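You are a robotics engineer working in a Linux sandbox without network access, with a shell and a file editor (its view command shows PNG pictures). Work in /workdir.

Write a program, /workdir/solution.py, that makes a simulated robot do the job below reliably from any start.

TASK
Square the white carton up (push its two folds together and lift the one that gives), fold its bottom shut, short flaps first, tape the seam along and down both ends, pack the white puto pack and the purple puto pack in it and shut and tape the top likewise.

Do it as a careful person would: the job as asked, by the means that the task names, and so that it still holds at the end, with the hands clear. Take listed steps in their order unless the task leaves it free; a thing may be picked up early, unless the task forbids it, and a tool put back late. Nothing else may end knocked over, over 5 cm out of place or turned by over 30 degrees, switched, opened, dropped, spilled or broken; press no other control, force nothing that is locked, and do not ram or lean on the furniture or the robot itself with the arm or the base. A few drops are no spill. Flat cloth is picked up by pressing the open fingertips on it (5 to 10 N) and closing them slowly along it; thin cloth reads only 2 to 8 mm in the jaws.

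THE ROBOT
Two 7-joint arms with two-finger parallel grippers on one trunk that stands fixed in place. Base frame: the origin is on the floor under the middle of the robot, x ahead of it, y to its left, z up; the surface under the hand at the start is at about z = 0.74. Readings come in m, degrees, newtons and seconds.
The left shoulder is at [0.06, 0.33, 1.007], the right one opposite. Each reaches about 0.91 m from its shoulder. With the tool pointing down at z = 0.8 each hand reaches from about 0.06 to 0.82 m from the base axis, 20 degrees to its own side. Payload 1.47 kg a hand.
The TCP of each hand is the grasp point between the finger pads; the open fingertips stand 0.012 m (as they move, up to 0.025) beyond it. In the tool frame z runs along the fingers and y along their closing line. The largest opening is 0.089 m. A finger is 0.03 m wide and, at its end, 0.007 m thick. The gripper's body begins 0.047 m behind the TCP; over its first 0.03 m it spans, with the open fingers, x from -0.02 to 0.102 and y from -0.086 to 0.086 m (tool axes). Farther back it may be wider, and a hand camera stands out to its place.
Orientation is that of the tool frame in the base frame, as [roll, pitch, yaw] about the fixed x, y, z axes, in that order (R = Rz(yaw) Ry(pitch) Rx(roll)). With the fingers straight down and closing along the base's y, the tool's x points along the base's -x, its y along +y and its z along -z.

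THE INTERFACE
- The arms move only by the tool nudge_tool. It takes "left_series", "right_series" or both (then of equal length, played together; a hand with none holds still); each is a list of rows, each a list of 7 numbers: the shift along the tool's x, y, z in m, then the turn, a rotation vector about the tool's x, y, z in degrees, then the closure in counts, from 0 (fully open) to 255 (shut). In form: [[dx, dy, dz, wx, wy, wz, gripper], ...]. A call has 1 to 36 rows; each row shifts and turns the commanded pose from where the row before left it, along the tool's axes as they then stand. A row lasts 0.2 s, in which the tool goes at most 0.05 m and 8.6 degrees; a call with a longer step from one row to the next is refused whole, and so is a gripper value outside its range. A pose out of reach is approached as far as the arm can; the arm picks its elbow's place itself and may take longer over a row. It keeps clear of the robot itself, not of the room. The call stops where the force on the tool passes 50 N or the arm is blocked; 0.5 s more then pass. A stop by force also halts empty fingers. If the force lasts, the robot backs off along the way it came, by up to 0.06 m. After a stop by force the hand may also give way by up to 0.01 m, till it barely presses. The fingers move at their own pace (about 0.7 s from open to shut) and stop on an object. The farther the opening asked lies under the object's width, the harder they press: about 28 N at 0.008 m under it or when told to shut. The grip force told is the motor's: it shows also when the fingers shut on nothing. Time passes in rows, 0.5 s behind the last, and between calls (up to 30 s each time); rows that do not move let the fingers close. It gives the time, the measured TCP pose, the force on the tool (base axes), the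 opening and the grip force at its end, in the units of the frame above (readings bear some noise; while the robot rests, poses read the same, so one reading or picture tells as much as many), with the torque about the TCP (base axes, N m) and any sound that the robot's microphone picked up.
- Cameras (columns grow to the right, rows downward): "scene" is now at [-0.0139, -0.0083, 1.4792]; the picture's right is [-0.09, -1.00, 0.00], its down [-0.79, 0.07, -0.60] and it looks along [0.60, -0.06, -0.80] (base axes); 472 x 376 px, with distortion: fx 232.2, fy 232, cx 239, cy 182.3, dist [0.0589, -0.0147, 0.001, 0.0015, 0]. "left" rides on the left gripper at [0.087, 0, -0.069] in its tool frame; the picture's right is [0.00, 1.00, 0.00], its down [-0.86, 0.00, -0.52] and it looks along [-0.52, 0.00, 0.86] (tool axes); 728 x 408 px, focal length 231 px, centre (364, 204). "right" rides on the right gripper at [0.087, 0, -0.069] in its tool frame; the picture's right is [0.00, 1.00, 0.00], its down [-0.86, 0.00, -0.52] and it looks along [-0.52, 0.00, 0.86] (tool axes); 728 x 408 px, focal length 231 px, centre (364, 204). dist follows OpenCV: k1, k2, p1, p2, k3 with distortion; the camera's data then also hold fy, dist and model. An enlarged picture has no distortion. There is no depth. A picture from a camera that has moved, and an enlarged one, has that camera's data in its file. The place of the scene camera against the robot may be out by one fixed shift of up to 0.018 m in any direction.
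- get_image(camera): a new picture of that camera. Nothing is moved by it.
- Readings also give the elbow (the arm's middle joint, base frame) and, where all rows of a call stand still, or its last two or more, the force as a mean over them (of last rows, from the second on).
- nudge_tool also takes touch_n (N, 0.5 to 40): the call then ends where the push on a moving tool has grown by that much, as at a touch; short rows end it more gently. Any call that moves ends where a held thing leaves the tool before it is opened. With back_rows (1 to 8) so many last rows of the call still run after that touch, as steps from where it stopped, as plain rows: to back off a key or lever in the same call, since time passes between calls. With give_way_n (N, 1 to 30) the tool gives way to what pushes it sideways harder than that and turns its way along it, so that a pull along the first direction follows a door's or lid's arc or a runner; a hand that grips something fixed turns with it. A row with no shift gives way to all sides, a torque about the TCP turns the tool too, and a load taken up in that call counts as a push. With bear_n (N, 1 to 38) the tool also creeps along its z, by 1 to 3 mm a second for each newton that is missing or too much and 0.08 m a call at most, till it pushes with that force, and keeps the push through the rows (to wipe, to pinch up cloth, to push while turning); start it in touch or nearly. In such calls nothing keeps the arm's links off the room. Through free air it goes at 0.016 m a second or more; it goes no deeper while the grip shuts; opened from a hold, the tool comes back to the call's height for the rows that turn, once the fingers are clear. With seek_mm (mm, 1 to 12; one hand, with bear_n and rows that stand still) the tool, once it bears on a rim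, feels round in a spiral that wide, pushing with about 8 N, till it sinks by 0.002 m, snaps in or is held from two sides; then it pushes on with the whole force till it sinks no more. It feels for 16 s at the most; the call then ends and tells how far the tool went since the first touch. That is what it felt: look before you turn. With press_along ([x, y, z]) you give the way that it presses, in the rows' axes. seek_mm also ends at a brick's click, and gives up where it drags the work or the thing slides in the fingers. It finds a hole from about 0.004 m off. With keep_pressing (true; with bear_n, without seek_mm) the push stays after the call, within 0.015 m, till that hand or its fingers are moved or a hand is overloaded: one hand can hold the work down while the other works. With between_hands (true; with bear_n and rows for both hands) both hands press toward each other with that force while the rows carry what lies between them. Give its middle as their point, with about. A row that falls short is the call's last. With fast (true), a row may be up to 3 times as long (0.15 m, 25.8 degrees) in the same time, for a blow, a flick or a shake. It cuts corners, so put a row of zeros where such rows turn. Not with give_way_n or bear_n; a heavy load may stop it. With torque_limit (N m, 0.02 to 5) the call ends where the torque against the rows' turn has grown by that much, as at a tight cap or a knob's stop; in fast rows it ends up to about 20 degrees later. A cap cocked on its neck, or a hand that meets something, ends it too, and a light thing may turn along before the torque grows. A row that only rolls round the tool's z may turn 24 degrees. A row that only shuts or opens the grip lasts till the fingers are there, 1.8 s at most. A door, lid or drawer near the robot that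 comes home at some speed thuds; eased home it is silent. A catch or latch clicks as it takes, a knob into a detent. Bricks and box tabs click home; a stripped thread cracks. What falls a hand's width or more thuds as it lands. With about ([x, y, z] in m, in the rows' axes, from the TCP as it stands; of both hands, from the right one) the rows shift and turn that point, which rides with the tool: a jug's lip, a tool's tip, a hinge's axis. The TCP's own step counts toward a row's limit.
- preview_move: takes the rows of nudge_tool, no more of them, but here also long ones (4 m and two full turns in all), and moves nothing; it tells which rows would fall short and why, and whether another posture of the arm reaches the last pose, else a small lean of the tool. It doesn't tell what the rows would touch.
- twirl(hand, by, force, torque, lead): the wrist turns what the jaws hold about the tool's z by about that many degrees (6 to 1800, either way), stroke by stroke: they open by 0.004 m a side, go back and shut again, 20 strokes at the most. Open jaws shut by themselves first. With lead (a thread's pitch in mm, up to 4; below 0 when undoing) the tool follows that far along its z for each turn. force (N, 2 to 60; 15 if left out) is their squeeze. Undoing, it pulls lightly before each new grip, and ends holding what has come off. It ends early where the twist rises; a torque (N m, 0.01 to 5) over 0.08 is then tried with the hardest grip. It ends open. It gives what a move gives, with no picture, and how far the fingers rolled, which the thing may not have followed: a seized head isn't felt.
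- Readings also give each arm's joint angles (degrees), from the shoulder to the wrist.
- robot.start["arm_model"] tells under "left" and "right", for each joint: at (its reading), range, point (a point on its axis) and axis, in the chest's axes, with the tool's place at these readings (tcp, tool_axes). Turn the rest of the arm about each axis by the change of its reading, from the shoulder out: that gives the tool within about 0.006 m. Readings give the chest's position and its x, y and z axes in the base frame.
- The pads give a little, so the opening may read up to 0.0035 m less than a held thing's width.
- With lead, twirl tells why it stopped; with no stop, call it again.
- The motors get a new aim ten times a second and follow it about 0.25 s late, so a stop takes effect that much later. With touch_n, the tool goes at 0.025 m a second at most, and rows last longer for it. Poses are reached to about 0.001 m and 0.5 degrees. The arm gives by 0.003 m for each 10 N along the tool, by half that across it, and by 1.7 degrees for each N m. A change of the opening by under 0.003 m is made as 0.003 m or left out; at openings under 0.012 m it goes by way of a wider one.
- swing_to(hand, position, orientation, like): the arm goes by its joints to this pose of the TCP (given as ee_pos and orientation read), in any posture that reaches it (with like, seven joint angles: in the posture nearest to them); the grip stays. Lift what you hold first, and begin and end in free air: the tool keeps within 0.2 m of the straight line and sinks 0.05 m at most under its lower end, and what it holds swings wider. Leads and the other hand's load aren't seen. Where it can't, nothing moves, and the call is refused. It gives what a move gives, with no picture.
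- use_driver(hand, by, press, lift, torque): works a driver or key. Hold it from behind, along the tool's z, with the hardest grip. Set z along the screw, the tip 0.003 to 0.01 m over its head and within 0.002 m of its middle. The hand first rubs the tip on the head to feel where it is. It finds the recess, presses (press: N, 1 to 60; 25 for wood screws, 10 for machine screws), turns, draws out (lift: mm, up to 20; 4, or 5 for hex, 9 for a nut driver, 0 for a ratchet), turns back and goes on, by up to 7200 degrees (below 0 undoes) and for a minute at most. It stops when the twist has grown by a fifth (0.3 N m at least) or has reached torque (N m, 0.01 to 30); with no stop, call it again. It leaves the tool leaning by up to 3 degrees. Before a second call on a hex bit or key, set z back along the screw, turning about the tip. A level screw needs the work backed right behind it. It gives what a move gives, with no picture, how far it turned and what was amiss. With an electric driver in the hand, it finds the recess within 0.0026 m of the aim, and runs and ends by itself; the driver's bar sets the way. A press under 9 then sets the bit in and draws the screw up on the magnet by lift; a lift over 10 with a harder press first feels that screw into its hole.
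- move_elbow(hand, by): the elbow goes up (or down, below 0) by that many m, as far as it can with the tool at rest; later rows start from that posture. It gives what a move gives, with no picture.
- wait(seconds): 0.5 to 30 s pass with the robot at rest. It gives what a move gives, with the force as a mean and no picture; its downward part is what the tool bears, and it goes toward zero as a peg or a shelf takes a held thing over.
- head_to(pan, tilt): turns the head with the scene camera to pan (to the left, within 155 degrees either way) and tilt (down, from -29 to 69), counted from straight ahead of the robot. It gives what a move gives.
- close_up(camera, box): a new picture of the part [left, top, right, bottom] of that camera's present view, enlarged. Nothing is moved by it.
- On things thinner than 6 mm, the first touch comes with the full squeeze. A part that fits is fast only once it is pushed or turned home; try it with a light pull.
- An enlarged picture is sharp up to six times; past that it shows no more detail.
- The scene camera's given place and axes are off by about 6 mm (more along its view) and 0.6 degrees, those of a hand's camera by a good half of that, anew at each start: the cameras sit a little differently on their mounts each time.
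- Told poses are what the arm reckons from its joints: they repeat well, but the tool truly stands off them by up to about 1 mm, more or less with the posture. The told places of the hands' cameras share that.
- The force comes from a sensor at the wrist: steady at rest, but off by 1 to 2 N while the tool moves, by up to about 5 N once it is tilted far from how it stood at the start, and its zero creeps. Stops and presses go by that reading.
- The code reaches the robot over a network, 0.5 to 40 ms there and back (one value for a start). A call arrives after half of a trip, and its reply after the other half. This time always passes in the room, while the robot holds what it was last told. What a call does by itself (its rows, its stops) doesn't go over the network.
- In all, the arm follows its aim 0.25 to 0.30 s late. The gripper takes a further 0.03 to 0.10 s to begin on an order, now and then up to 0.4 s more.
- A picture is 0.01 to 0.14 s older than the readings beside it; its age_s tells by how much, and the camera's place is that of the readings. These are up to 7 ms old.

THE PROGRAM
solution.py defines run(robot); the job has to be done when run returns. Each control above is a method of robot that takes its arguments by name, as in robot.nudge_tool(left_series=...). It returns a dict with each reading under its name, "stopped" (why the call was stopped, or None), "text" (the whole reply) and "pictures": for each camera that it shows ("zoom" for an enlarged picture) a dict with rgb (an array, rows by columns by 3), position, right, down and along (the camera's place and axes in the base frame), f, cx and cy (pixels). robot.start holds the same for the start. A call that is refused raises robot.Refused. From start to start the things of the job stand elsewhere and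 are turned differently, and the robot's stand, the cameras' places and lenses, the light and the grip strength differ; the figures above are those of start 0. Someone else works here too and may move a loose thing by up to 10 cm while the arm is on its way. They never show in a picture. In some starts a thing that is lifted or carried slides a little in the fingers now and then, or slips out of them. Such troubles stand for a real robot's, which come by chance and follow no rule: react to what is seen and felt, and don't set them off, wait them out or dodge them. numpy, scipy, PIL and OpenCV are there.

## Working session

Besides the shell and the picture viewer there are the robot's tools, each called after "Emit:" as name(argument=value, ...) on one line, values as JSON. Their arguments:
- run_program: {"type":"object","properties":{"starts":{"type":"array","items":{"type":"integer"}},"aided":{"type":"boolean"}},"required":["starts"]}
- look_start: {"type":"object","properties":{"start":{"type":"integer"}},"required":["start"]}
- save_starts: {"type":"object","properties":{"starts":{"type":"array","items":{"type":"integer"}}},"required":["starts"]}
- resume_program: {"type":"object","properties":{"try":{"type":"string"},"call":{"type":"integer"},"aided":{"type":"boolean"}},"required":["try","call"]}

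Start 0 reads:
time: 0.0
left_ee_pos: [0.4449, 0.1269, 0.9883]
left_orientation: [-180.0, 0.0, 180.0]
left_wrist_force: [0.0, 0.0, 0.0]
left_wrist_torque: [0.0, 0.0, 0.0]
left_finger_gap: 0.0887
left_grip_force: 0.0
left_joint angles: [40.3, -7.4, -11.9, 121.4, -1.7, 65.9, -150.8]
left_elbow: [0.0769, 0.33, 1.3041]
right_ee_pos: [0.419, -0.1967, 1.0454]
right_orientation: [-179.9, 0.0, -180.0]
right_wrist_force: [0.0, 0.0, 0.0]
right_wrist_torque: [0.0, 0.0, 0.0]
right_finger_gap: 0.0887
right_grip_force: 0.0
right_joint angles: [81.4, -31.1, -48.1, 121.8, -23.0, 80.9, -138.5]
right_elbow: [0.081, -0.4562, 1.2761]
chest position: [0.0, 0.0, 1.007]
chest axes: [[1.0, 0.0004, 0.0], [-0.0004, 1.0, 0.0], [0.0, 0.0, 1.0]]
head pan, tilt: [-5.4, 53.0]
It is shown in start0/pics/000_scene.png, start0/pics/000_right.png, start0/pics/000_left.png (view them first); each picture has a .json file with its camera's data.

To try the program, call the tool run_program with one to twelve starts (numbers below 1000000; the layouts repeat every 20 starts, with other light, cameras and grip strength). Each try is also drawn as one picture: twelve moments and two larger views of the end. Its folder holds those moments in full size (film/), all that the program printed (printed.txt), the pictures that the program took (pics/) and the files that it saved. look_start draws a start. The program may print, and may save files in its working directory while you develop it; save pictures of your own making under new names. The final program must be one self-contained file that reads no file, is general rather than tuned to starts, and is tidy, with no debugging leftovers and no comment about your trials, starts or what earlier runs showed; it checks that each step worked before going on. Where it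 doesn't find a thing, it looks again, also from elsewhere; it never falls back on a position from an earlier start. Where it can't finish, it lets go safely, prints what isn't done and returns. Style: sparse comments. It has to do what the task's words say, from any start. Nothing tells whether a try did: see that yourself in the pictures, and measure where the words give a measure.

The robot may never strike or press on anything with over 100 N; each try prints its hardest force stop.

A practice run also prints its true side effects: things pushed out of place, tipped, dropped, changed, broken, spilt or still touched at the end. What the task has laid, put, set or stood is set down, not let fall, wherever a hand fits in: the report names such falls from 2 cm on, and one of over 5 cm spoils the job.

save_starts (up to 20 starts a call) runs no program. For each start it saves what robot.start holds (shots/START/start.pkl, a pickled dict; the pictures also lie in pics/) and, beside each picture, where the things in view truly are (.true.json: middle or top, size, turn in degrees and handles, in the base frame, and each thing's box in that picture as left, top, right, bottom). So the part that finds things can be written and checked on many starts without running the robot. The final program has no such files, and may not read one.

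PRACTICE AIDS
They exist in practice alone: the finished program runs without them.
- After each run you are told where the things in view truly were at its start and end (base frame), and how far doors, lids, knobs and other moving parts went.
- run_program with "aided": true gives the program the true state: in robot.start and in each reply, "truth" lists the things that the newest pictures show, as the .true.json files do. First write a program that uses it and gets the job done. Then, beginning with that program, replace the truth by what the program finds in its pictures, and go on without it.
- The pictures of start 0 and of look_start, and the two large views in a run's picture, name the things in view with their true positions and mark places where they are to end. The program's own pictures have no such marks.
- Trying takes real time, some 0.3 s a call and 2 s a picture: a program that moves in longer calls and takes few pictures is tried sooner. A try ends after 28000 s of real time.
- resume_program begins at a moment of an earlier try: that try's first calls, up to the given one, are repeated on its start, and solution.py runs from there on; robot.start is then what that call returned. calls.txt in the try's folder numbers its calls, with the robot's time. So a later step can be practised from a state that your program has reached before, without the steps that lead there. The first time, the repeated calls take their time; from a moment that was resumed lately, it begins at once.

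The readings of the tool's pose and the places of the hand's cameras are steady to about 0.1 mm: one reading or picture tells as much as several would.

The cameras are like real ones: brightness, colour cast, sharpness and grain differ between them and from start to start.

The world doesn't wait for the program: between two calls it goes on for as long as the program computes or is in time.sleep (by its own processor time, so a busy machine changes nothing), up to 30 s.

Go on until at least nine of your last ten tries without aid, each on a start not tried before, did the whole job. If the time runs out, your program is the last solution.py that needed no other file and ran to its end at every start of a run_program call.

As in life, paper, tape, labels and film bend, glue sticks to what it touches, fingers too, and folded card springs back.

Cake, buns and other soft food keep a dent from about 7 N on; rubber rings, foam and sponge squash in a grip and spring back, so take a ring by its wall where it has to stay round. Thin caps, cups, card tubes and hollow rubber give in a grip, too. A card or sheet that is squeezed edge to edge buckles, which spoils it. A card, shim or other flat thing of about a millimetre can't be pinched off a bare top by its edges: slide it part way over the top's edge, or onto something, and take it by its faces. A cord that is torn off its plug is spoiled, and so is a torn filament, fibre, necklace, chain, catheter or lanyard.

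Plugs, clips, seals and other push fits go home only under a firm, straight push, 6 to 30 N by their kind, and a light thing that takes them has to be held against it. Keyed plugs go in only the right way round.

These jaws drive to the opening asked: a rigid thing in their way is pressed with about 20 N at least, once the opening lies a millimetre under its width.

```bash
cd /workdir && ls -laR . | head -50 && cat start0/pics/*.json; nproc; free -g; python3 -V
```

```text
.:
total 16
drwxr-xr-x  4 agent agent 4096 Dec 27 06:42 .
drwxr-xr-x 22 root  root  4096 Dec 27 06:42 ..
drwxr-xr-x  2 agent agent 4096 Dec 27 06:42 pics
drwxr-xr-x  3 agent agent 4096 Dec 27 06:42 start0

./pics:
total 8
drwxr-xr-x 2 agent agent 4096 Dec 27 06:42 .
drwxr-xr-x 4 agent agent 4096 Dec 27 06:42 ..

./start0:
total 12
drwxr-xr-x 3 agent agent 4096 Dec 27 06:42 .
drwxr-xr-x 4 agent agent 4096 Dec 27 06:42 ..
drwxr-xr-x 2 agent agent 4096 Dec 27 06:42 pics

./start0/pics:
total 1016
drwxr-xr-x 2 agent agent   4096 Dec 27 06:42 .
drwxr-xr-x 3 agent agent   4096 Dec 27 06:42 ..
-rw-r--r-- 1 agent agent    196 Jan  1  1970 000_left.json
-rw-r--r-- 1 agent agent 382778 Jan  1  1970 000_left.png
-rw-r--r-- 1 agent agent    197 Jan  1  1970 000_right.json
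-rw-r--r-- 1 agent agent 353372 Jan  1  1970 000_right.png
-rw-r--r-- 1 agent agent    278 Jan  1  1970 000_scene.json
-rw-r--r-- 1 agent agent 274933 Jan  1  1970 000_scene.png
{"position": [0.3583, 0.1264, 1.0576], "right": [-0.0002, 1.0, -0.0016], "down": [0.8563, 0.001, 0.5165], "along": [0.5165, -0.0013, -0.8563], "f": 231.4, "cx": 364.0, "cy": 204.0, "age_s": 0.028}{"position": [0.3328, -0.197, 1.1148], "right": [-0.0001, 1.0, -0.0026], "down": [0.8556, 0.0014, 0.5176], "along": [0.5176, -0.0021, -0.8556], "f": 231.4, "cx": 364.0, "cy": 204.0, "age_s": 0.014}{"position": [-0.0139, -0.0083, 1.4792], "right": [-0.0936, -0.9956, 0.0], "down": [-0.7948, 0.0747, -0.6023], "along": [0.5996, -0.0564, -0.7983], "f": 232.2, "cx": 239.0, "cy": 182.3, "fy": 232.0, "dist": [0.0589, -0.0147, 0.001, 0.0015, 0], "model": "radial", "age_s": 0.035}2
               total        used        free      shared  buff/cache   available
Mem:               3           0           3           0           0           3
Swap:              0           0           0
Python 3.13.15
```

View /workdir/start0/pics/000_scene.png

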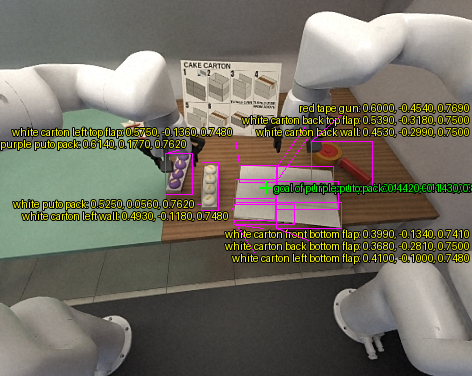

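View /workdir/start0/pics/000_right.png

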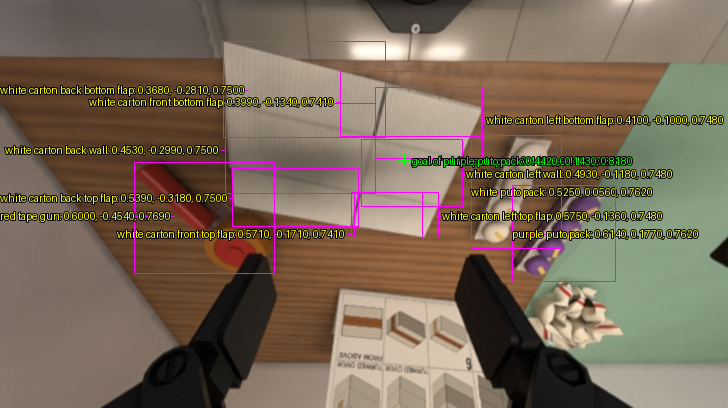

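View /workdir/start0/pics/000_left.png

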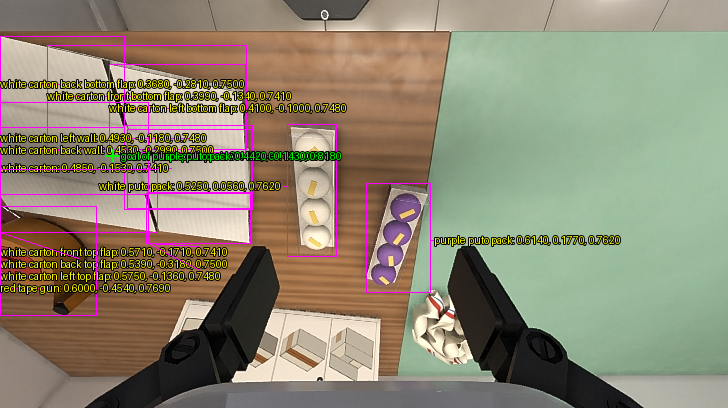

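Emit:
save_starts(starts=[0,1,2,3,4,5,6,7,8,9,10,11,12,13,14,15,16,17,18,19])

```text
shots/0: start.pkl, pics/000_scene.true.json, pics/000_right.true.json, pics/000_left.true.json
shots/1: start.pkl, pics/000_scene.true.json, pics/000_right.true.json, pics/000_left.true.json
shots/2: start.pkl, pics/000_scene.true.json, pics/000_right.true.json, pics/000_left.true.json
shots/3: start.pkl, pics/000_scene.true.json, pics/000_right.true.json, pics/000_left.true.json
shots/4: start.pkl, pics/000_scene.true.json, pics/000_right.true.json, pics/000_left.true.json
shots/5: start.pkl, pics/000_scene.true.json, pics/000_right.true.json, pics/000_left.true.json
shots/6: start.pkl, pics/000_scene.true.json, pics/000_right.true.json, pics/000_left.true.json
shots/7: start.pkl, pics/000_scene.true.json, pics/000_right.true.json, pics/000_left.true.json
shots/8: start.pkl, pics/000_scene.true.json, pics/000_right.true.json, pics/000_left.true.json
shots/9: start.pkl, pics/000_scene.true.json, pics/000_right.true.json, pics/000_left.true.json
shots/10: start.pkl, pics/000_scene.true.json, pics/000_right.true.json, pics/000_left.true.json
shots/11: start.pkl, pics/000_scene.true.json, pics/000_right.true.json, pics/000_left.true.json
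shots/12: start.pkl, pics/000_scene.true.json, pics/000_right.true.json, pics/000_left.true.json
shots/13: start.pkl, pics/000_scene.true.json, pics/000_right.true.json, pics/000_left.true.json
shots/14: start.pkl, pics/000_scene.true.json, pics/000_right.true.json, pics/000_left.true.json
shots/15: start.pkl, pics/000_scene.true.json, pics/000_right.true.json, pics/000_left.true.json
shots/16: start.pkl, pics/000_scene.true.json, pics/000_right.true.json, pics/000_left.true.json
shots/17: start.pkl, pics/000_scene.true.json, pics/000_right.true.json, pics/000_left.true.json
shots/18: start.pkl, pics/000_scene.true.json, pics/000_right.true.json, pics/000_left.true.json
shots/19: start.pkl, pics/000_scene.true.json, pics/000_right.true.json, pics/000_left.true.json
```

Emit:
look_start(start=1)

```text
time: 0.0
left_ee_pos: [0.434, 0.1606, 1.0283]
left_orientation: [-180.0, 0.0, -180.0]
left_wrist_force: [0.0, 0.0, 0.0]
left_wrist_torque: [0.0, 0.0, 0.0]
left_finger_gap: 0.0889
left_grip_force: 0.1
left_joint angles: [39.7, -13.5, -13.8, 120.6, -3.3, 72.6, -152.7]
left_elbow: [0.053, 0.3521, 1.3041]
right_ee_pos: [0.372, -0.1236, 1.0701]
right_orientation: [-180.0, 0.1, -179.9]
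right_wrist_force: [0.0, 0.0, 0.0]
right_wrist_torque: [0.0, 0.0, 0.0]
right_finger_gap: 0.0889
right_grip_force: 0.1
right_joint angles: [62.0, -22.6, -23.2, 120.2, -8.8, 80.7, -138.2]
right_elbow: [0.0471, -0.3999, 1.296]
chest position: [-0.0001, -0.0, 1.007]
chest axes: [[1.0, 0.0004, 0.0], [-0.0004, 1.0, 0.0], [0.0, 0.0, 1.0]]
head pan, tilt: [6.7, 55.2]
pictures: runs/002_start1/pics/000_scene.png, runs/002_start1/pics/000_right.png, runs/002_start1/pics/000_left.png
```

```bash
cd /workdir && ls -R shots/0 runs; cat shots/0/pics/000_scene.true.json; python3 -c "
import pickle
s=pickle.load(open('shots/0/start.pkl','rb'))
for k,v in s.items():
    if k=='pictures':
        for c,p in v.items(): print(c,{a:(b if a!='rgb' else b.shape) for a,b in p.items()})
    else: print(k,':',v)
"; pip list 2>/dev/null
```

```text
runs:
002_start1

runs/002_start1:
pics

runs/002_start1/pics:
000_left.json
000_left.png
000_right.json
000_right.png
000_scene.json
000_scene.png

shots/0:
pics
start.pkl

shots/0/pics:
000_left.json
000_left.png
000_left.true.json
000_right.json
000_right.png
000_right.true.json
000_scene.json
000_scene.png
000_scene.true.json
{"time_s": 0.0, "things": [{"name": "white carton", "centre": [0.485, -0.153, 0.741], "size": [0.22, 0.1, 0.003], "yaw": -102.0, "tilt": 0, "foot_top_z": [0.74, 0.743]}, {"name": "white puto pack", "centre": [0.525, 0.056, 0.762], "size": [0.196, 0.056, 0.045], "yaw": -4.0, "tilt": 0, "foot_top_z": [0.74, 0.785], "box": [201, 162, 218, 210]}, {"name": "white carton inside", "top": [0.442, -0.143, 0.818], "size": [0.208, 0.138], "yaw": -102.0}, {"name": "purple puto pack", "centre": [0.614, 0.177, 0.762], "size": [0.196, 0.056, 0.045], "yaw": -11.0, "tilt": 0, "foot_top_z": [0.74, 0.785], "box": [165, 153, 192, 194]}, {"name":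 "white carton front bottom flap", "centre": [0.399, -0.134, 0.741], "handles": [[0.378, -0.093, 0.741]], "moves": "turns", "axis": [0.21, 0.98, 0.0], "pivot": [0.436, -0.142, 0.741], "now": 0.0, "shut_open": [90.0, 0.0], "box": [233, 204, 294, 224]}, {"name": "white carton back bottom flap", "centre": [0.368, -0.281, 0.75], "handles": [[0.331, -0.309, 0.75]], "moves": "turns", "axis": [-0.21, -0.98, 0.0], "pivot": [0.405, -0.289, 0.75], "now": 0.0, "shut_open": [90.0, 0.0], "box": [276, 202, 341, 228]}, {"name": "white carton left bottom flap", "centre": [0.41, -0.1, 0.748], "handles": [[0.376, -0.118, 0.748]], "moves": "turns", "axis": [-0.21, -0.98, 0.03], "pivot": [0.447, -0.109, 0.748], "now": 0.0, "shut_open": [90.0, 0.0], "box": [233, 198, 275, 220]}, {"name": "white carton back wall", "centre": [0.453, -0.299, 0.75], "moves": "turns", "axis": [-0.98, 0.21, 0.0], "pivot": [0.43, -0.407, 0.748], "now": 178.0, "shut_open": [90.0, 0.0], "box": [276, 181, 338, 209]}, {"name": "white carton left wall", "centre": [0.493, -0.118, 0.748], "moves": "turns", "axis": [-0.98, 0.21, 0.0], "pivot": [0.477, -0.192, 0.749], "now": 2.0, "shut_open": [90.0, 0.0], "box": [235, 179, 276, 202]}, {"name": "white carton front top flap", "centre": [0.571, -0.171, 0.741], "handles": [[0.6, -0.178, 0.741]], "moves": "turns", "axis": [-0.21, -0.98, 0.0], "pivot": [0.534, -0.163, 0.741], "now": 0.0, "shut_open": [90.0, 0.0]}, {"name": "white carton back top flap", "centre": [0.539, -0.318, 0.75], "handles": [[0.568, -0.324, 0.75]], "moves": "turns", "axis": [0.21, 0.98, 0.0], "pivot": [0.502, -0.31, 0.75], "now": 0.0, "shut_open": [90.0, 0.0], "box": [277, 166, 333, 186]}, {"name": "white carton left top flap", "centre": [0.575, -0.136, 0.748], "handles": [[0.604, -0.143, 0.748]], "moves": "turns",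 "axis": [0.21, 0.98, -0.03], "pivot": [0.538, -0.128, 0.748], "now": 0.0, "shut_open": [90.0, 0.0], "box": [239, 165, 276, 182]}, {"name": "red tape gun", "centre": [0.6, -0.454, 0.769], "size": [0.307, 0.125, 0.058], "yaw": 28.0, "tilt": 0, "foot_top_z": [0.74, 0.798], "handles": [[0.525, -0.513, 0.769]], "box": [311, 141, 372, 185]}]}stopped : None
text : time: 0.0
left_ee_pos: [0.4449, 0.1269, 0.9883]
left_orientation: [-180.0, 0.0, 180.0]
left_wrist_force: [0.0, 0.0, 0.0]
left_wrist_torque: [0.0, 0.0, 0.0]
left_finger_gap: 0.0887
left_grip_force: 0.0
left_joint angles: [40.3, -7.4, -11.9, 121.4, -1.7, 65.9, -150.8]
left_elbow: [0.0769, 0.33, 1.3041]
right_ee_pos: [0.419, -0.1967, 1.0454]
right_orientation: [-179.9, 0.0, -180.0]
right_wrist_force: [0.0, 0.0, 0.0]
right_wrist_torque: [0.0, 0.0, 0.0]
right_finger_gap: 0.0887
right_grip_force: 0.0
right_joint angles: [81.4, -31.1, -48.1, 121.8, -23.0, 80.9, -138.5]
right_elbow: [0.081, -0.4562, 1.2761]
chest position: [0.0, 0.0, 1.007]
chest axes: [[1.0, 0.0004, 0.0], [-0.0004, 1.0, 0.0], [0.0, 0.0, 1.0]]
head pan, tilt: [-5.4, 53.0]
time : 0.0
left_ee_pos : [0.4449, 0.1269, 0.9883]
left_orientation : [-180.0, 0.0, 180.0]
left_wrist_force : [0.0, 0.0, 0.0]
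left_wrist_torque : [0.0, 0.0, 0.0]
left_finger_gap : 0.0887
left_grip_force : 0.0
left_joint angles : [40.3, -7.4, -11.9, 121.4, -1.7, 65.9, -150.8]
left_elbow : [0.0769, 0.33, 1.3041]
right_ee_pos : [0.419, -0.1967, 1.0454]
right_orientation : [-179.9, 0.0, -180.0]
right_wrist_force : [0.0, 0.0, 0.0]
right_wrist_torque : [0.0, 0.0, 0.0]
right_finger_gap : 0.0887
right_grip_force : 0.0
right_joint angles : [81.4, -31.1, -48.1, 121.8, -23.0, 80.9, -138.5]
right_elbow : [0.081, -0.4562, 1.2761]
chest position : [0.0, 0.0, 1.007]
chest axes : [[1.0, 0.0004, 0.0], [-0.0004, 1.0, 0.0], [0.0, 0.0, 1.0]]
head pan, tilt : [-5.4, 53.0]
scene {'position': array([-0.0139, -0.0083,  1.4792]), 'right': array([-0.0936, -0.9956,  0.    ]), 'down': array([-0.7948,  0.0747, -0.6023]), 'along': array([ 0.5996, -0.0564, -0.7983]), 'f': 232.2, 'cx': 239.0, 'cy': 182.3, 'fy': 232.0, 'dist': array([ 0.0589, -0.0147,  0.001 ,  0.0015,  0.    ]), 'model': 'radial', 'age_s': 0.035, 'rgb': (376, 472, 3)}
right {'position': array([ 0.3328, -0.197 ,  1.1148]), 'right': array([-1.0e-04,  1.0e+00, -2.6e-03]), 'down': array([0.8556, 0.0014, 0.5176]), 'along': array([ 0.5176, -0.0021, -0.8556]), 'f': 231.4, 'cx': 364.0, 'cy': 204.0, 'age_s': 0.014, 'rgb': (408, 728, 3)}
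left {'position': array([0.3583, 0.1264, 1.0576]), 'right': array([-2.0e-04,  1.0e+00, -1.6e-03]), 'down': array([0.8563, 0.001 , 0.5165]), 'along': array([ 0.5165, -0.0013, -0.8563]), 'f': 231.4, 'cx': 364.0, 'cy': 204.0, 'age_s': 0.028, 'rgb': (408, 728, 3)}
arm_model : {'left': {'at': [40.29, -7.44, -11.89, 121.38, -1.65, 65.94, -150.81], 'range': [[-175.0, 175.0], [-116.0, 118.0], [-175.0, 175.0], [-3.0, 181.0], [-175.0, 175.0], [-95.0, 178.0], [-175.0, 175.0]], 'point': [[0.06, 0.33, 0.0], [0.06, 0.33, 0.0], [0.031, 0.3545, 0.2905], [0.0769, 0.3299, 0.2972], [0.3786, 0.164, 0.2281], [0.3786, 0.164, 0.2281], [0.4449, 0.1269, 0.1311]], 'axis': [[0.0, 0.0, -1.0], [0.6466, 0.7628, 0.0], [0.0988, -0.0838, -0.9916], [0.477, 0.8785, -0.0267], [-0.7971, 0.4452, 0.4081], [0.4874, 0.8732, -0.0004], [0.0006, 0.0001, 1.0]], 'slides': [False, False, False, False, False, False, False], 'tcp': [0.4448, 0.1269, -0.0187], 'tool_axes': [[-1.0, -0.0004, 0.0006], [-0.0004, 1.0, -0.0001], [-0.0006, -0.0001, -1.0]]}, 'right': {'at': [81.35, -31.15, -48.09, 121.83, -23.01, 80.95, -138.48], 'range': [[-175.0, 175.0], [-116.0, 118.0], [-175.0, 175.0], [-3.0, 181.0], [-175.0, 175.0], [-95.0, 178.0], [-175.0, 175.0]], 'point': [[0.06, -0.33, 0.0], [0.06, -0.33, 0.0], [0.0372, -0.4798, 0.2508], [0.0804, -0.456, 0.2689], [0.362, -0.2469, 0.2853], [0.362, -0.2469, 0.2853], [0.4189, -0.1966, 0.1883]], 'axis': [[0.0, 0.0, 1.0], [-0.9886, 0.1504, 0.0], [-0.0778, -0.5114, 0.8558], [-0.5646, 0.7301, 0.3849], [0.7391, 0.6548, -0.1578], [-0.6633, 0.7484, -0.0012], [0.0004, -0.0012, -1.0]], 'slides': [False, False, False, False, False, False, False], 'tcp': [0.419, -0.1968, 0.0385], 'tool_axes': [[-1.0, -0.0004, -0.0004], [-0.0004, 1.0, -0.0012], [0.0004, -0.0012, -1.0]]}}
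```

View /workdir/runs/002_start1/pics/000_scene.png

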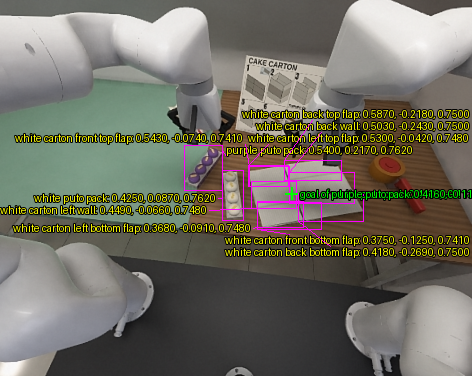

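```bash
cd /workdir && mkdir -p dev && cat > dev/tab.py <<'E'
import json,pickle,numpy as np,cv2
ims=[]
for s in range(20):
    T={}
    for c in ('scene','left','right'):
        for t in json.load(open(f'shots/{s}/pics/000_{c}.true.json'))['things']: T[t['name']]=t
    print(s,end=' ')
    for n in ('white carton','white puto pack','purple puto pack','red tape gun'):
        t=T.get(n)
        print(n.split()[0][:3]+n.split()[1][:3],t and (t['centre'],t['size'],t['yaw']),end=' ')
    print(T['white carton inside'])
    print('    others',[n for n in T if not n.startswith('white carton') and n not in ('white puto pack','purple puto pack','red tape gun')])
    st=pickle.load(open(f'shots/{s}/start.pkl','rb'))
    ims.append(st['pictures']['scene']['rgb'][40:290,:])
M=np.vstack([np.hstack(ims[i*4:i*4+4]) for i in range(5)])
cv2.imwrite('dev/m.png',M[...,::-1])
E
python3 dev/tab.py; python3 -c "import scipy,cv2,numpy;print(scipy.__version__,cv2.__version__,numpy.__version__)"; python3 -c "import mujoco"; python3 -c "import matplotlib"
```

```text
0 whicar ([0.485, -0.153, 0.741], [0.22, 0.1, 0.003], -102.0) whiput ([0.525, 0.056, 0.762], [0.196, 0.056, 0.045], -4.0) purput ([0.614, 0.177, 0.762], [0.196, 0.056, 0.045], -11.0) redtap ([0.6, -0.454, 0.769], [0.307, 0.125, 0.058], 28.0) {'name': 'white carton inside', 'top': [0.442, -0.143, 0.818], 'size': [0.208, 0.138], 'yaw': -102.0}
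    others []
1 whicar ([0.459, -0.1, 0.741], [0.22, 0.1, 0.003], -73.0) whiput ([0.425, 0.087, 0.762], [0.196, 0.056, 0.045], 13.0) purput ([0.54, 0.217, 0.762], [0.196, 0.056, 0.045], -20.0) redtap None {'name': 'white carton inside', 'top': [0.416, -0.113, 0.818], 'size': [0.208, 0.138], 'yaw': -73.0}
    others []
2 whicar ([0.415, -0.238, 0.741], [0.22, 0.1, 0.003], -117.0) whiput ([0.467, -0.045, 0.762], [0.196, 0.056, 0.045], -7.0) purput ([0.381, 0.123, 0.762], [0.196, 0.056, 0.045], 143.0) redtap ([0.48, -0.55, 0.769], [0.307, 0.125, 0.058], 9.0) {'name': 'white carton inside', 'top': [0.375, -0.218, 0.818], 'size': [0.208, 0.138], 'yaw': -117.0}
    others ['carton leaflet', 'steamer cloth']
3 whicar ([0.366, -0.015, 0.741], [0.22, 0.1, 0.003], -90.0) whiput ([0.424, 0.156, 0.762], [0.196, 0.056, 0.045], 0.0) purput ([0.381, 0.318, 0.762], [0.196, 0.056, 0.045], 57.0) redtap None {'name': 'white carton inside', 'top': [0.321, -0.015, 0.818], 'size': [0.208, 0.138], 'yaw': -90.0}
    others ['carton leaflet']
4 whicar ([0.501, -0.062, 0.741], [0.22, 0.1, 0.003], -114.0) whiput ([0.546, 0.198, 0.762], [0.196, 0.056, 0.045], 14.0) purput ([0.474, 0.313, 0.762], [0.196, 0.056, 0.045], 10.0) redtap ([0.541, -0.434, 0.769], [0.307, 0.125, 0.058], 27.0) {'name': 'white carton inside', 'top': [0.461, -0.044, 0.818], 'size': [0.208, 0.138], 'yaw': -114.0}
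    others []
5 whicar ([0.361, -0.173, 0.741], [0.22, 0.1, 0.003], -100.0) whiput ([0.523, 0.027, 0.762], [0.196, 0.056, 0.045], -173.0) purput ([0.358, 0.167, 0.762], [0.196, 0.056, 0.045], -153.0) redtap None {'name': 'white carton inside', 'top': [0.317, -0.165, 0.818], 'size': [0.208, 0.138], 'yaw': -100.0}
    others ['carton leaflet']
6 whicar ([0.516, -0.015, 0.741], [0.22, 0.1, 0.003], -90.0) whiput ([0.546, 0.17, 0.762], [0.196, 0.056, 0.045], -2.0) purput ([0.616, 0.321, 0.762], [0.196, 0.056, 0.045], -161.0) redtap ([0.54, -0.416, 0.769], [0.307, 0.125, 0.058], 10.0) {'name': 'white carton inside', 'top': [0.471, -0.015, 0.818], 'size': [0.208, 0.138], 'yaw': -90.0}
    others []
7 whicar ([0.537, -0.046, 0.741], [0.22, 0.1, 0.003], -103.0) whiput ([0.481, 0.16, 0.762], [0.196, 0.056, 0.045], 176.0) purput ([0.483, 0.319, 0.762], [0.196, 0.056, 0.045], -67.0) redtap ([0.578, -0.458, 0.769], [0.307, 0.125, 0.058], 16.0) {'name': 'white carton inside', 'top': [0.494, -0.035, 0.818], 'size': [0.208, 0.138], 'yaw': -103.0}
    others ['carton leaflet']
8 whicar ([0.47, -0.127, 0.741], [0.22, 0.1, 0.003], -65.0) whiput ([0.543, 0.059, 0.762], [0.196, 0.056, 0.045], -7.0) purput ([0.456, 0.2, 0.762], [0.196, 0.056, 0.045], 15.0) redtap ([0.481, -0.487, 0.769], [0.307, 0.125, 0.058], -3.0) {'name': 'white carton inside', 'top': [0.429, -0.146, 0.818], 'size': [0.208, 0.138], 'yaw': -65.0}
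    others []
9 whicar ([0.582, -0.168, 0.741], [0.22, 0.1, 0.003], -84.0) whiput ([0.572, 0.013, 0.762], [0.196, 0.056, 0.045], -11.0) purput ([0.514, 0.165, 0.762], [0.196, 0.056, 0.045], 20.0) redtap ([0.618, -0.567, 0.769], [0.307, 0.125, 0.058], -5.0) {'name': 'white carton inside', 'top': [0.537, -0.173, 0.818], 'size': [0.208, 0.138], 'yaw': -84.0}
    others []
10 whicar None whiput ([0.542, 0.16, 0.762], [0.196, 0.056, 0.045], 176.0) purput ([0.613, 0.264, 0.762], [0.196, 0.056, 0.045], 13.0) redtap ([0.547, -0.409, 0.769], [0.307, 0.125, 0.058], -3.0) {'name': 'white carton inside', 'top': [0.519, -0.02, 0.818], 'size': [0.208, 0.138], 'yaw': -106.0}
    others []
11 whicar ([0.395, -0.126, 0.741], [0.22, 0.1, 0.003], -111.0) whiput ([0.432, 0.076, 0.762], [0.196, 0.056, 0.045], 158.0) purput ([0.459, 0.221, 0.762], [0.196, 0.056, 0.045], 163.0) redtap ([0.492, -0.549, 0.769], [0.307, 0.125, 0.058], 20.0) {'name': 'white carton inside', 'top': [0.353, -0.11, 0.818], 'size': [0.208, 0.138], 'yaw': -111.0}
    others ['carton leaflet', 'steamer cloth']
12 whicar ([0.404, -0.139, 0.741], [0.22, 0.1, 0.003], -100.0) whiput ([0.425, 0.05, 0.762], [0.196, 0.056, 0.045], -3.0) purput ([0.471, 0.225, 0.762], [0.196, 0.056, 0.045], 129.0) redtap None {'name': 'white carton inside', 'top': [0.36, -0.131, 0.818], 'size': [0.208, 0.138], 'yaw': -100.0}
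    others ['carton leaflet']
13 whicar ([0.435, -0.069, 0.741], [0.22, 0.1, 0.003], -116.0) whiput ([0.494, 0.134, 0.762], [0.196, 0.056, 0.045], -14.0) purput ([0.536, 0.291, 0.762], [0.196, 0.056, 0.045], -27.0) redtap ([0.498, -0.4, 0.769], [0.307, 0.125, 0.058], 14.0) {'name': 'white carton inside', 'top': [0.395, -0.049, 0.818], 'size': [0.208, 0.138], 'yaw': -116.0}
    others ['carton leaflet', 'steamer cloth']
14 whicar None whiput ([0.502, -0.014, 0.762], [0.196, 0.056, 0.045], -31.0) purput ([0.389, 0.118, 0.762], [0.196, 0.056, 0.045], -1.0) redtap ([0.384, -0.612, 0.769], [0.307, 0.125, 0.058], 16.0) {'name': 'white carton inside', 'top': [0.319, -0.3, 0.818], 'size': [0.208, 0.138], 'yaw': -16.0}
    others ['carton leaflet', 'steamer cloth']
15 whicar None whiput ([0.562, 0.101, 0.762], [0.196, 0.056, 0.045], 3.0) purput ([0.616, 0.253, 0.762], [0.196, 0.056, 0.045], 173.0) redtap None {'name': 'white carton inside', 'top': [0.551, -0.07, 0.818], 'size': [0.208, 0.138], 'yaw': -99.0}
    others []
16 whicar ([0.516, -0.065, 0.741], [0.22, 0.1, 0.003], -90.0) whiput ([0.546, 0.12, 0.762], [0.196, 0.056, 0.045], -2.0) purput ([0.489, 0.246, 0.762], [0.196, 0.056, 0.045], -7.0) redtap ([0.54, -0.466, 0.769], [0.307, 0.125, 0.058], 10.0) {'name': 'white carton inside', 'top': [0.471, -0.065, 0.818], 'size': [0.208, 0.138], 'yaw': -90.0}
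    others []
17 whicar ([0.531, -0.178, 0.741], [0.22, 0.1, 0.003], -102.0) whiput ([0.492, 0.011, 0.762], [0.196, 0.056, 0.045], -5.0) purput ([0.455, 0.165, 0.762], [0.196, 0.056, 0.045], -60.0) redtap ([0.487, -0.536, 0.769], [0.307, 0.125, 0.058], 18.0) {'name': 'white carton inside', 'top': [0.487, -0.169, 0.818], 'size': [0.208, 0.138], 'yaw': -102.0}
    others ['steamer cloth', 'carton leaflet']
18 whicar ([0.465, -0.074, 0.741], [0.22, 0.1, 0.003], -91.0) whiput ([0.496, 0.113, 0.762], [0.196, 0.056, 0.045], -165.0) purput ([0.505, 0.26, 0.762], [0.196, 0.056, 0.045], -28.0) redtap ([0.55, -0.504, 0.769], [0.307, 0.125, 0.058], 9.0) {'name': 'white carton inside', 'top': [0.42, -0.074, 0.818], 'size': [0.208, 0.138], 'yaw': -91.0}
    others ['carton leaflet']
19 whicar None whiput ([0.598, 0.133, 0.762], [0.196, 0.056, 0.045], 2.0) purput ([0.534, 0.26, 0.762], [0.196, 0.056, 0.045], 164.0) redtap ([0.529, -0.493, 0.769], [0.307, 0.125, 0.058], 16.0) {'name': 'white carton inside', 'top': [0.488, -0.086, 0.818], 'size': [0.208, 0.138], 'yaw': -118.0}
    others []
1.16.1 4.12.0 2.3.5Traceback (most recent call last):
  File "<string>", line 1, in <module>
    import matplotlib
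ModuleNotFoundError: No module named 'matplotlib'
```

View /workdir/dev/m.png

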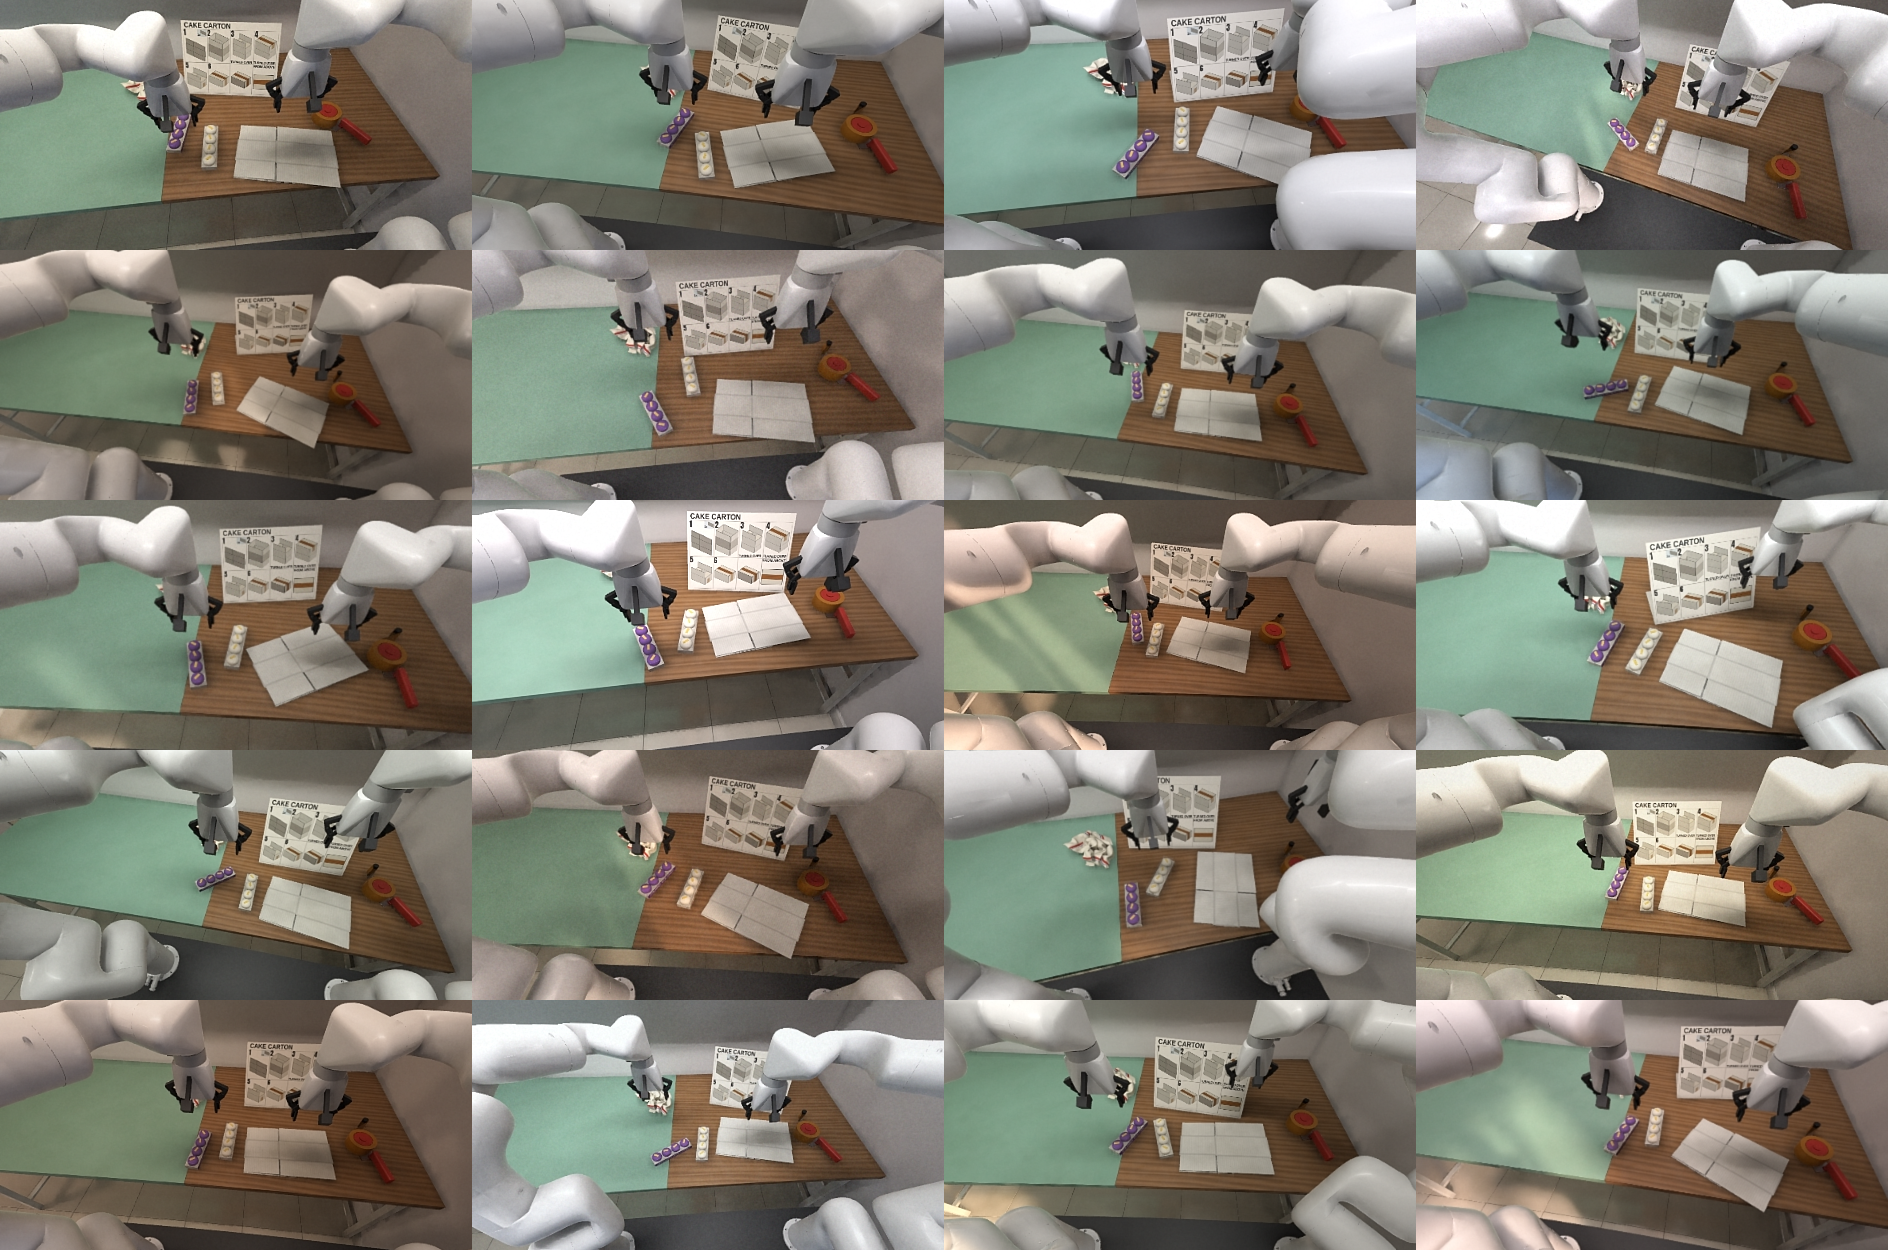

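```bash
cd /workdir && python3 -c "import mujoco; print(mujoco.__version__)"; cat > dev/lib0.py <<'E'
import numpy as np, cv2
from scipy.spatial.transform import Rotation as Rot, Slerp

def unit(v):
    v=np.asarray(v,float); return v/np.linalg.norm(v)
def frame(z,y):
    z=unit(z); y=np.asarray(y,float); y=unit(y-z*(y@z)); return np.column_stack([np.cross(y,z),y,z])
def Rz(a): return Rot.from_euler('z',a,degrees=True).as_matrix()
def Rax(ax,a): return Rot.from_rotvec(unit(ax)*np.radians(a)).as_matrix()
DOWN=frame([0,0,-1],[0,1,0])

class Bot:
    def __init__(s,robot):
        s.r=robot; s.last=robot.start; s.cmd={}; s.grip={'left':0,'right':0}
        for h in ('left','right'): s.sync(h)
    def meas(s,h):
        return np.array(s.last[h+'_ee_pos'],float),Rot.from_euler('xyz',s.last[h+'_orientation'],degrees=True).as_matrix()
    def sync(s,h): s.cmd[h]=s.meas(h)
    def go(s,h,p,R=None,g=None,v=0.04,w=8,**kw):
        p0,R0=s.cmd[h]; R=R0 if R is None else R; p=np.asarray(p,float)
        if g is not None: s.grip[h]=g
        rv=Rot.from_matrix(R0.T@R).as_rotvec()
        n=max(1,int(np.ceil(max(np.linalg.norm(p-p0)/v,np.degrees(np.linalg.norm(rv))/w))))
        rows=[];Rc=R0
        for i in range(n):
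            rows.append([*(Rc.T@(p-p0)/n),*np.degrees(rv/n),s.grip[h]])
            Rc=Rc@Rot.from_rotvec(rv/n).as_matrix()
        for i in range(0,n,36):
            s.last=s.r.nudge_tool(**{h+'_series':rows[i:i+36]},**kw)
            if s.last['stopped']: print('stopped',s.last['stopped']); break
        s.sync(h)
        print(h,'err',np.round(s.cmd[h][0]-p,4))
        return s.last
E
cat dev/lib0.py > solution.py; cat >> solution.py <<'E'

def run(robot):
    b=Bot(robot)
    b.go('left',[0.35,0.4,1.0],DOWN)
    print(b.last['text']); print(b.last.keys(), b.last['pictures'].keys())
    b.go('right',[0.35,-0.5,1.1],DOWN)
    r=robot.close_up(camera='scene',box=[175,50,290,140]); print(r['text'])
    robot.close_up(camera='scene',box=[220,130,380,240])
    b.go('right',[0.55,-0.47,0.95],DOWN)
    robot.get_image(camera='right')
    robot.close_up(camera='right',box=[200,20,530,300])
    b.go('right',[0.55,-0.2,1.0],Rax([0,1,0],-35)@DOWN)
    robot.get_image(camera='right')
    robot.close_up(camera='right',box=[250,100,550,330])
E
```

```text
3.10.0
```

Emit:
run_program(starts=[0], aided=true)

```text
start 0: the program ran to its end; ended at 11 s after 10 calls; force stops 0; side effects: none; picture: runs/003_start0/film.png
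truly, at the start (base frame, m): white carton middle [0.485, -0.153, 0.741], turned -102.0 degrees; white puto pack middle [0.525, 0.056, 0.762], turned -4.0 degrees; white carton inside top [0.442, -0.143, 0.818], turned -102.0 degrees; purple puto pack middle [0.614, 0.177, 0.762], turned -11.0 degrees; white carton front bottom flap middle [0.399, -0.134, 0.741], turned to 0.0 degrees (shut 90.0, open 0.0); white carton back bottom flap middle [0.368, -0.281, 0.75], turned to 0.0 degrees (shut 90.0, open 0.0); white carton left bottom flap middle [0.41, -0.1, 0.748], turned to 0.0 degrees (shut 90.0, open 0.0); white carton back wall middle [0.453, -0.299, 0.75], turned to 178.0 degrees (shut 90.0, open 0.0); white carton left wall middle [0.493, -0.118, 0.748], turned to 2.0 degrees (shut 90.0, open 0.0); white carton front top flap middle [0.571, -0.171, 0.741], turned to 0.0 degrees (shut 90.0, open 0.0); white carton back top flap middle [0.539, -0.318, 0.75], turned to 0.0 degrees (shut 90.0, open 0.0); white carton left top flap middle [0.575, -0.136, 0.748], turned to 0.0 degrees (shut 90.0, open 0.0); red tape gun middle [0.6, -0.454, 0.769], turned 28.0 degrees
truly, at the end (base frame, m): white carton middle [0.485, -0.153, 0.741], turned -102.0 degrees; white puto pack middle [0.525, 0.056, 0.762], turned -4.0 degrees; white carton inside top [0.442, -0.143, 0.818], turned -102.0 degrees; purple puto pack middle [0.614, 0.177, 0.762], turned -11.0 degrees; white carton front top flap middle [0.571, -0.171, 0.741], turned to 0.0 degrees (shut 90.0, open 0.0); white carton left top flap middle [0.575, -0.136, 0.748], turned to 0.0 degrees (shut 90.0, open 0.0); white carton left wall middle [0.493, -0.118, 0.748], turned to 2.0 degrees (shut 90.0, open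 0.0); white carton back top flap middle [0.539, -0.318, 0.75], turned to 0.0 degrees (shut 90.0, open 0.0); white carton back wall middle [0.453, -0.299, 0.75], turned to 178.0 degrees (shut 90.0, open 0.0); white carton left bottom flap middle [0.41, -0.1, 0.748], turned to 0.0 degrees (shut 90.0, open 0.0); white carton front bottom flap middle [0.399, -0.134, 0.741], turned to 0.0 degrees (shut 90.0, open 0.0); white carton back bottom flap middle [0.368, -0.281, 0.75], turned to 0.0 degrees (shut 90.0, open 0.0); red tape gun middle [0.6, -0.454, 0.769], turned 28.0 degrees; carton leaflet middle [0.916, -0.057, 0.873], turned -100.0 degrees
truly, parts that move: white carton front bottom flap turns from 90 (shut) to 0 (open) degrees: 0 at the start, 0 to 0 on the way, 0 at the end; white carton back bottom flap turns from 90 (shut) to 0 (open) degrees: 0 at the start, 0 to 0 on the way, 0 at the end; white carton left bottom flap turns from 90 (shut) to 0 (open) degrees: 0 at the start, 0 to 0 on the way, 0 at the end; white carton back wall turns from 90 (shut) to 0 (open) degrees: 178 at the start, 178 to 178 on the way, 178 at the end; white carton left wall turns from 90 (shut) to 0 (open) degrees: 2 at the start, 2 to 2 on the way, 2 at the end; white carton front top flap turns from 90 (shut) to 0 (open) degrees: 0 at the start, 0 to 0 on the way, 0 at the end; white carton back top flap turns from 90 (shut) to 0 (open) degrees: 0 at the start, 0 to 0 on the way, 0 at the end; white carton left top flap turns from 90 (shut) to 0 (open) degrees: 0 at the start, 0 to 0 on the way, 0 at the end
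left err [ 0.0002 -0.0011  0.0006]
time: 3.1
left_ee_pos: [0.3502, 0.3989, 1.0006]
left_orientation: [-180.0, 0.0, 180.0]
left_wrist_force: [0.0, -0.1, 0.0]
left_wrist_torque: [0.02, 0.0, 0.0]
left_finger_gap: 0.0887
left_grip_force: 0.2
left_joint angles: [30.3, -44.1, -33.5, 141.8, -23.1, 78.2, -170.1]
left_elbow: [-0.0741, 0.442, 1.2482]
right_ee_pos: [0.419, -0.1967, 1.0454]
right_orientation: [-179.9, 0.0, -180.0]
right_wrist_force: [-0.1, 0.1, 0.2]
right_wrist_torque: [-0.02, -0.01, 0.0]
right_finger_gap: 0.0887
right_grip_force: 0.1
right_joint angles: [81.4, -31.1, -48.1, 121.8, -23.0, 80.9, -138.5]
right_elbow: [0.0799, -0.456, 1.276]
left joints allow a turn about the tool's z of: [60.0, -360.0]
chest position: [0.0, 0.0, 1.007]
chest axes: [[1.0, 0.0, 0.0], [0.0, 1.0, 0.0], [0.0, 0.0, 1.0]]
head pan, tilt: [-5.4, 53.0]
dict_keys(['stopped', 'text', 'time', 'left_ee_pos', 'left_orientation', 'left_wrist_force', 'left_wrist_torque', 'left_finger_gap', 'left_grip_force', 'left_joint angles', 'left_elbow', 'right_ee_pos', 'right_orientation', 'right_wrist_force', 'right_wrist_torque', 'right_finger_gap', 'right_grip_force', 'right_joint angles', 'right_elbow', "left joints allow a turn about the tool's z of", 'chest position', 'chest axes', 'head pan, tilt', 'truth', 'pictures']) dict_keys([])
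right err [ 0.0004  0.0009 -0.0001]
4.13 times; it has an f, cx and cy of its own
right err [ 0.     -0.0009  0.0003]
right err [-0.0001  0.0001  0.0009]
```

```bash
cd /workdir && ls -R runs/003_start0; cat runs/003_start0/calls.txt
```

```text
runs/003_start0:
calls.txt
film
film.png
pics
printed.txt
solution.py

runs/003_start0/film:
00_0s.png
01_0s.png
02_0s.png
03_6s.png
04_6s.png
05_6s.png
06_6s.png
07_6s.png
08_6s.png
09_11s.png
10_11s.png
11_11s.png

runs/003_start0/pics:
000_left.json
000_left.png
000_right.json
000_right.png
000_scene.json
000_scene.png
004_zoom.json
004_zoom.png
005_zoom.json
005_zoom.png
007_right.json
007_right.png
008_zoom.json
008_zoom.png
010_right.json
010_right.png
011_zoom.json
011_zoom.png
1 3.1 s nudge_tool
2 6.0 s nudge_tool
3 6.0 s close_up
4 6.1 s close_up
5 8.9 s nudge_tool
6 8.9 s get_image
7 8.9 s close_up
8 10.9 s nudge_tool
9 10.9 s get_image
10 10.9 s close_up
```

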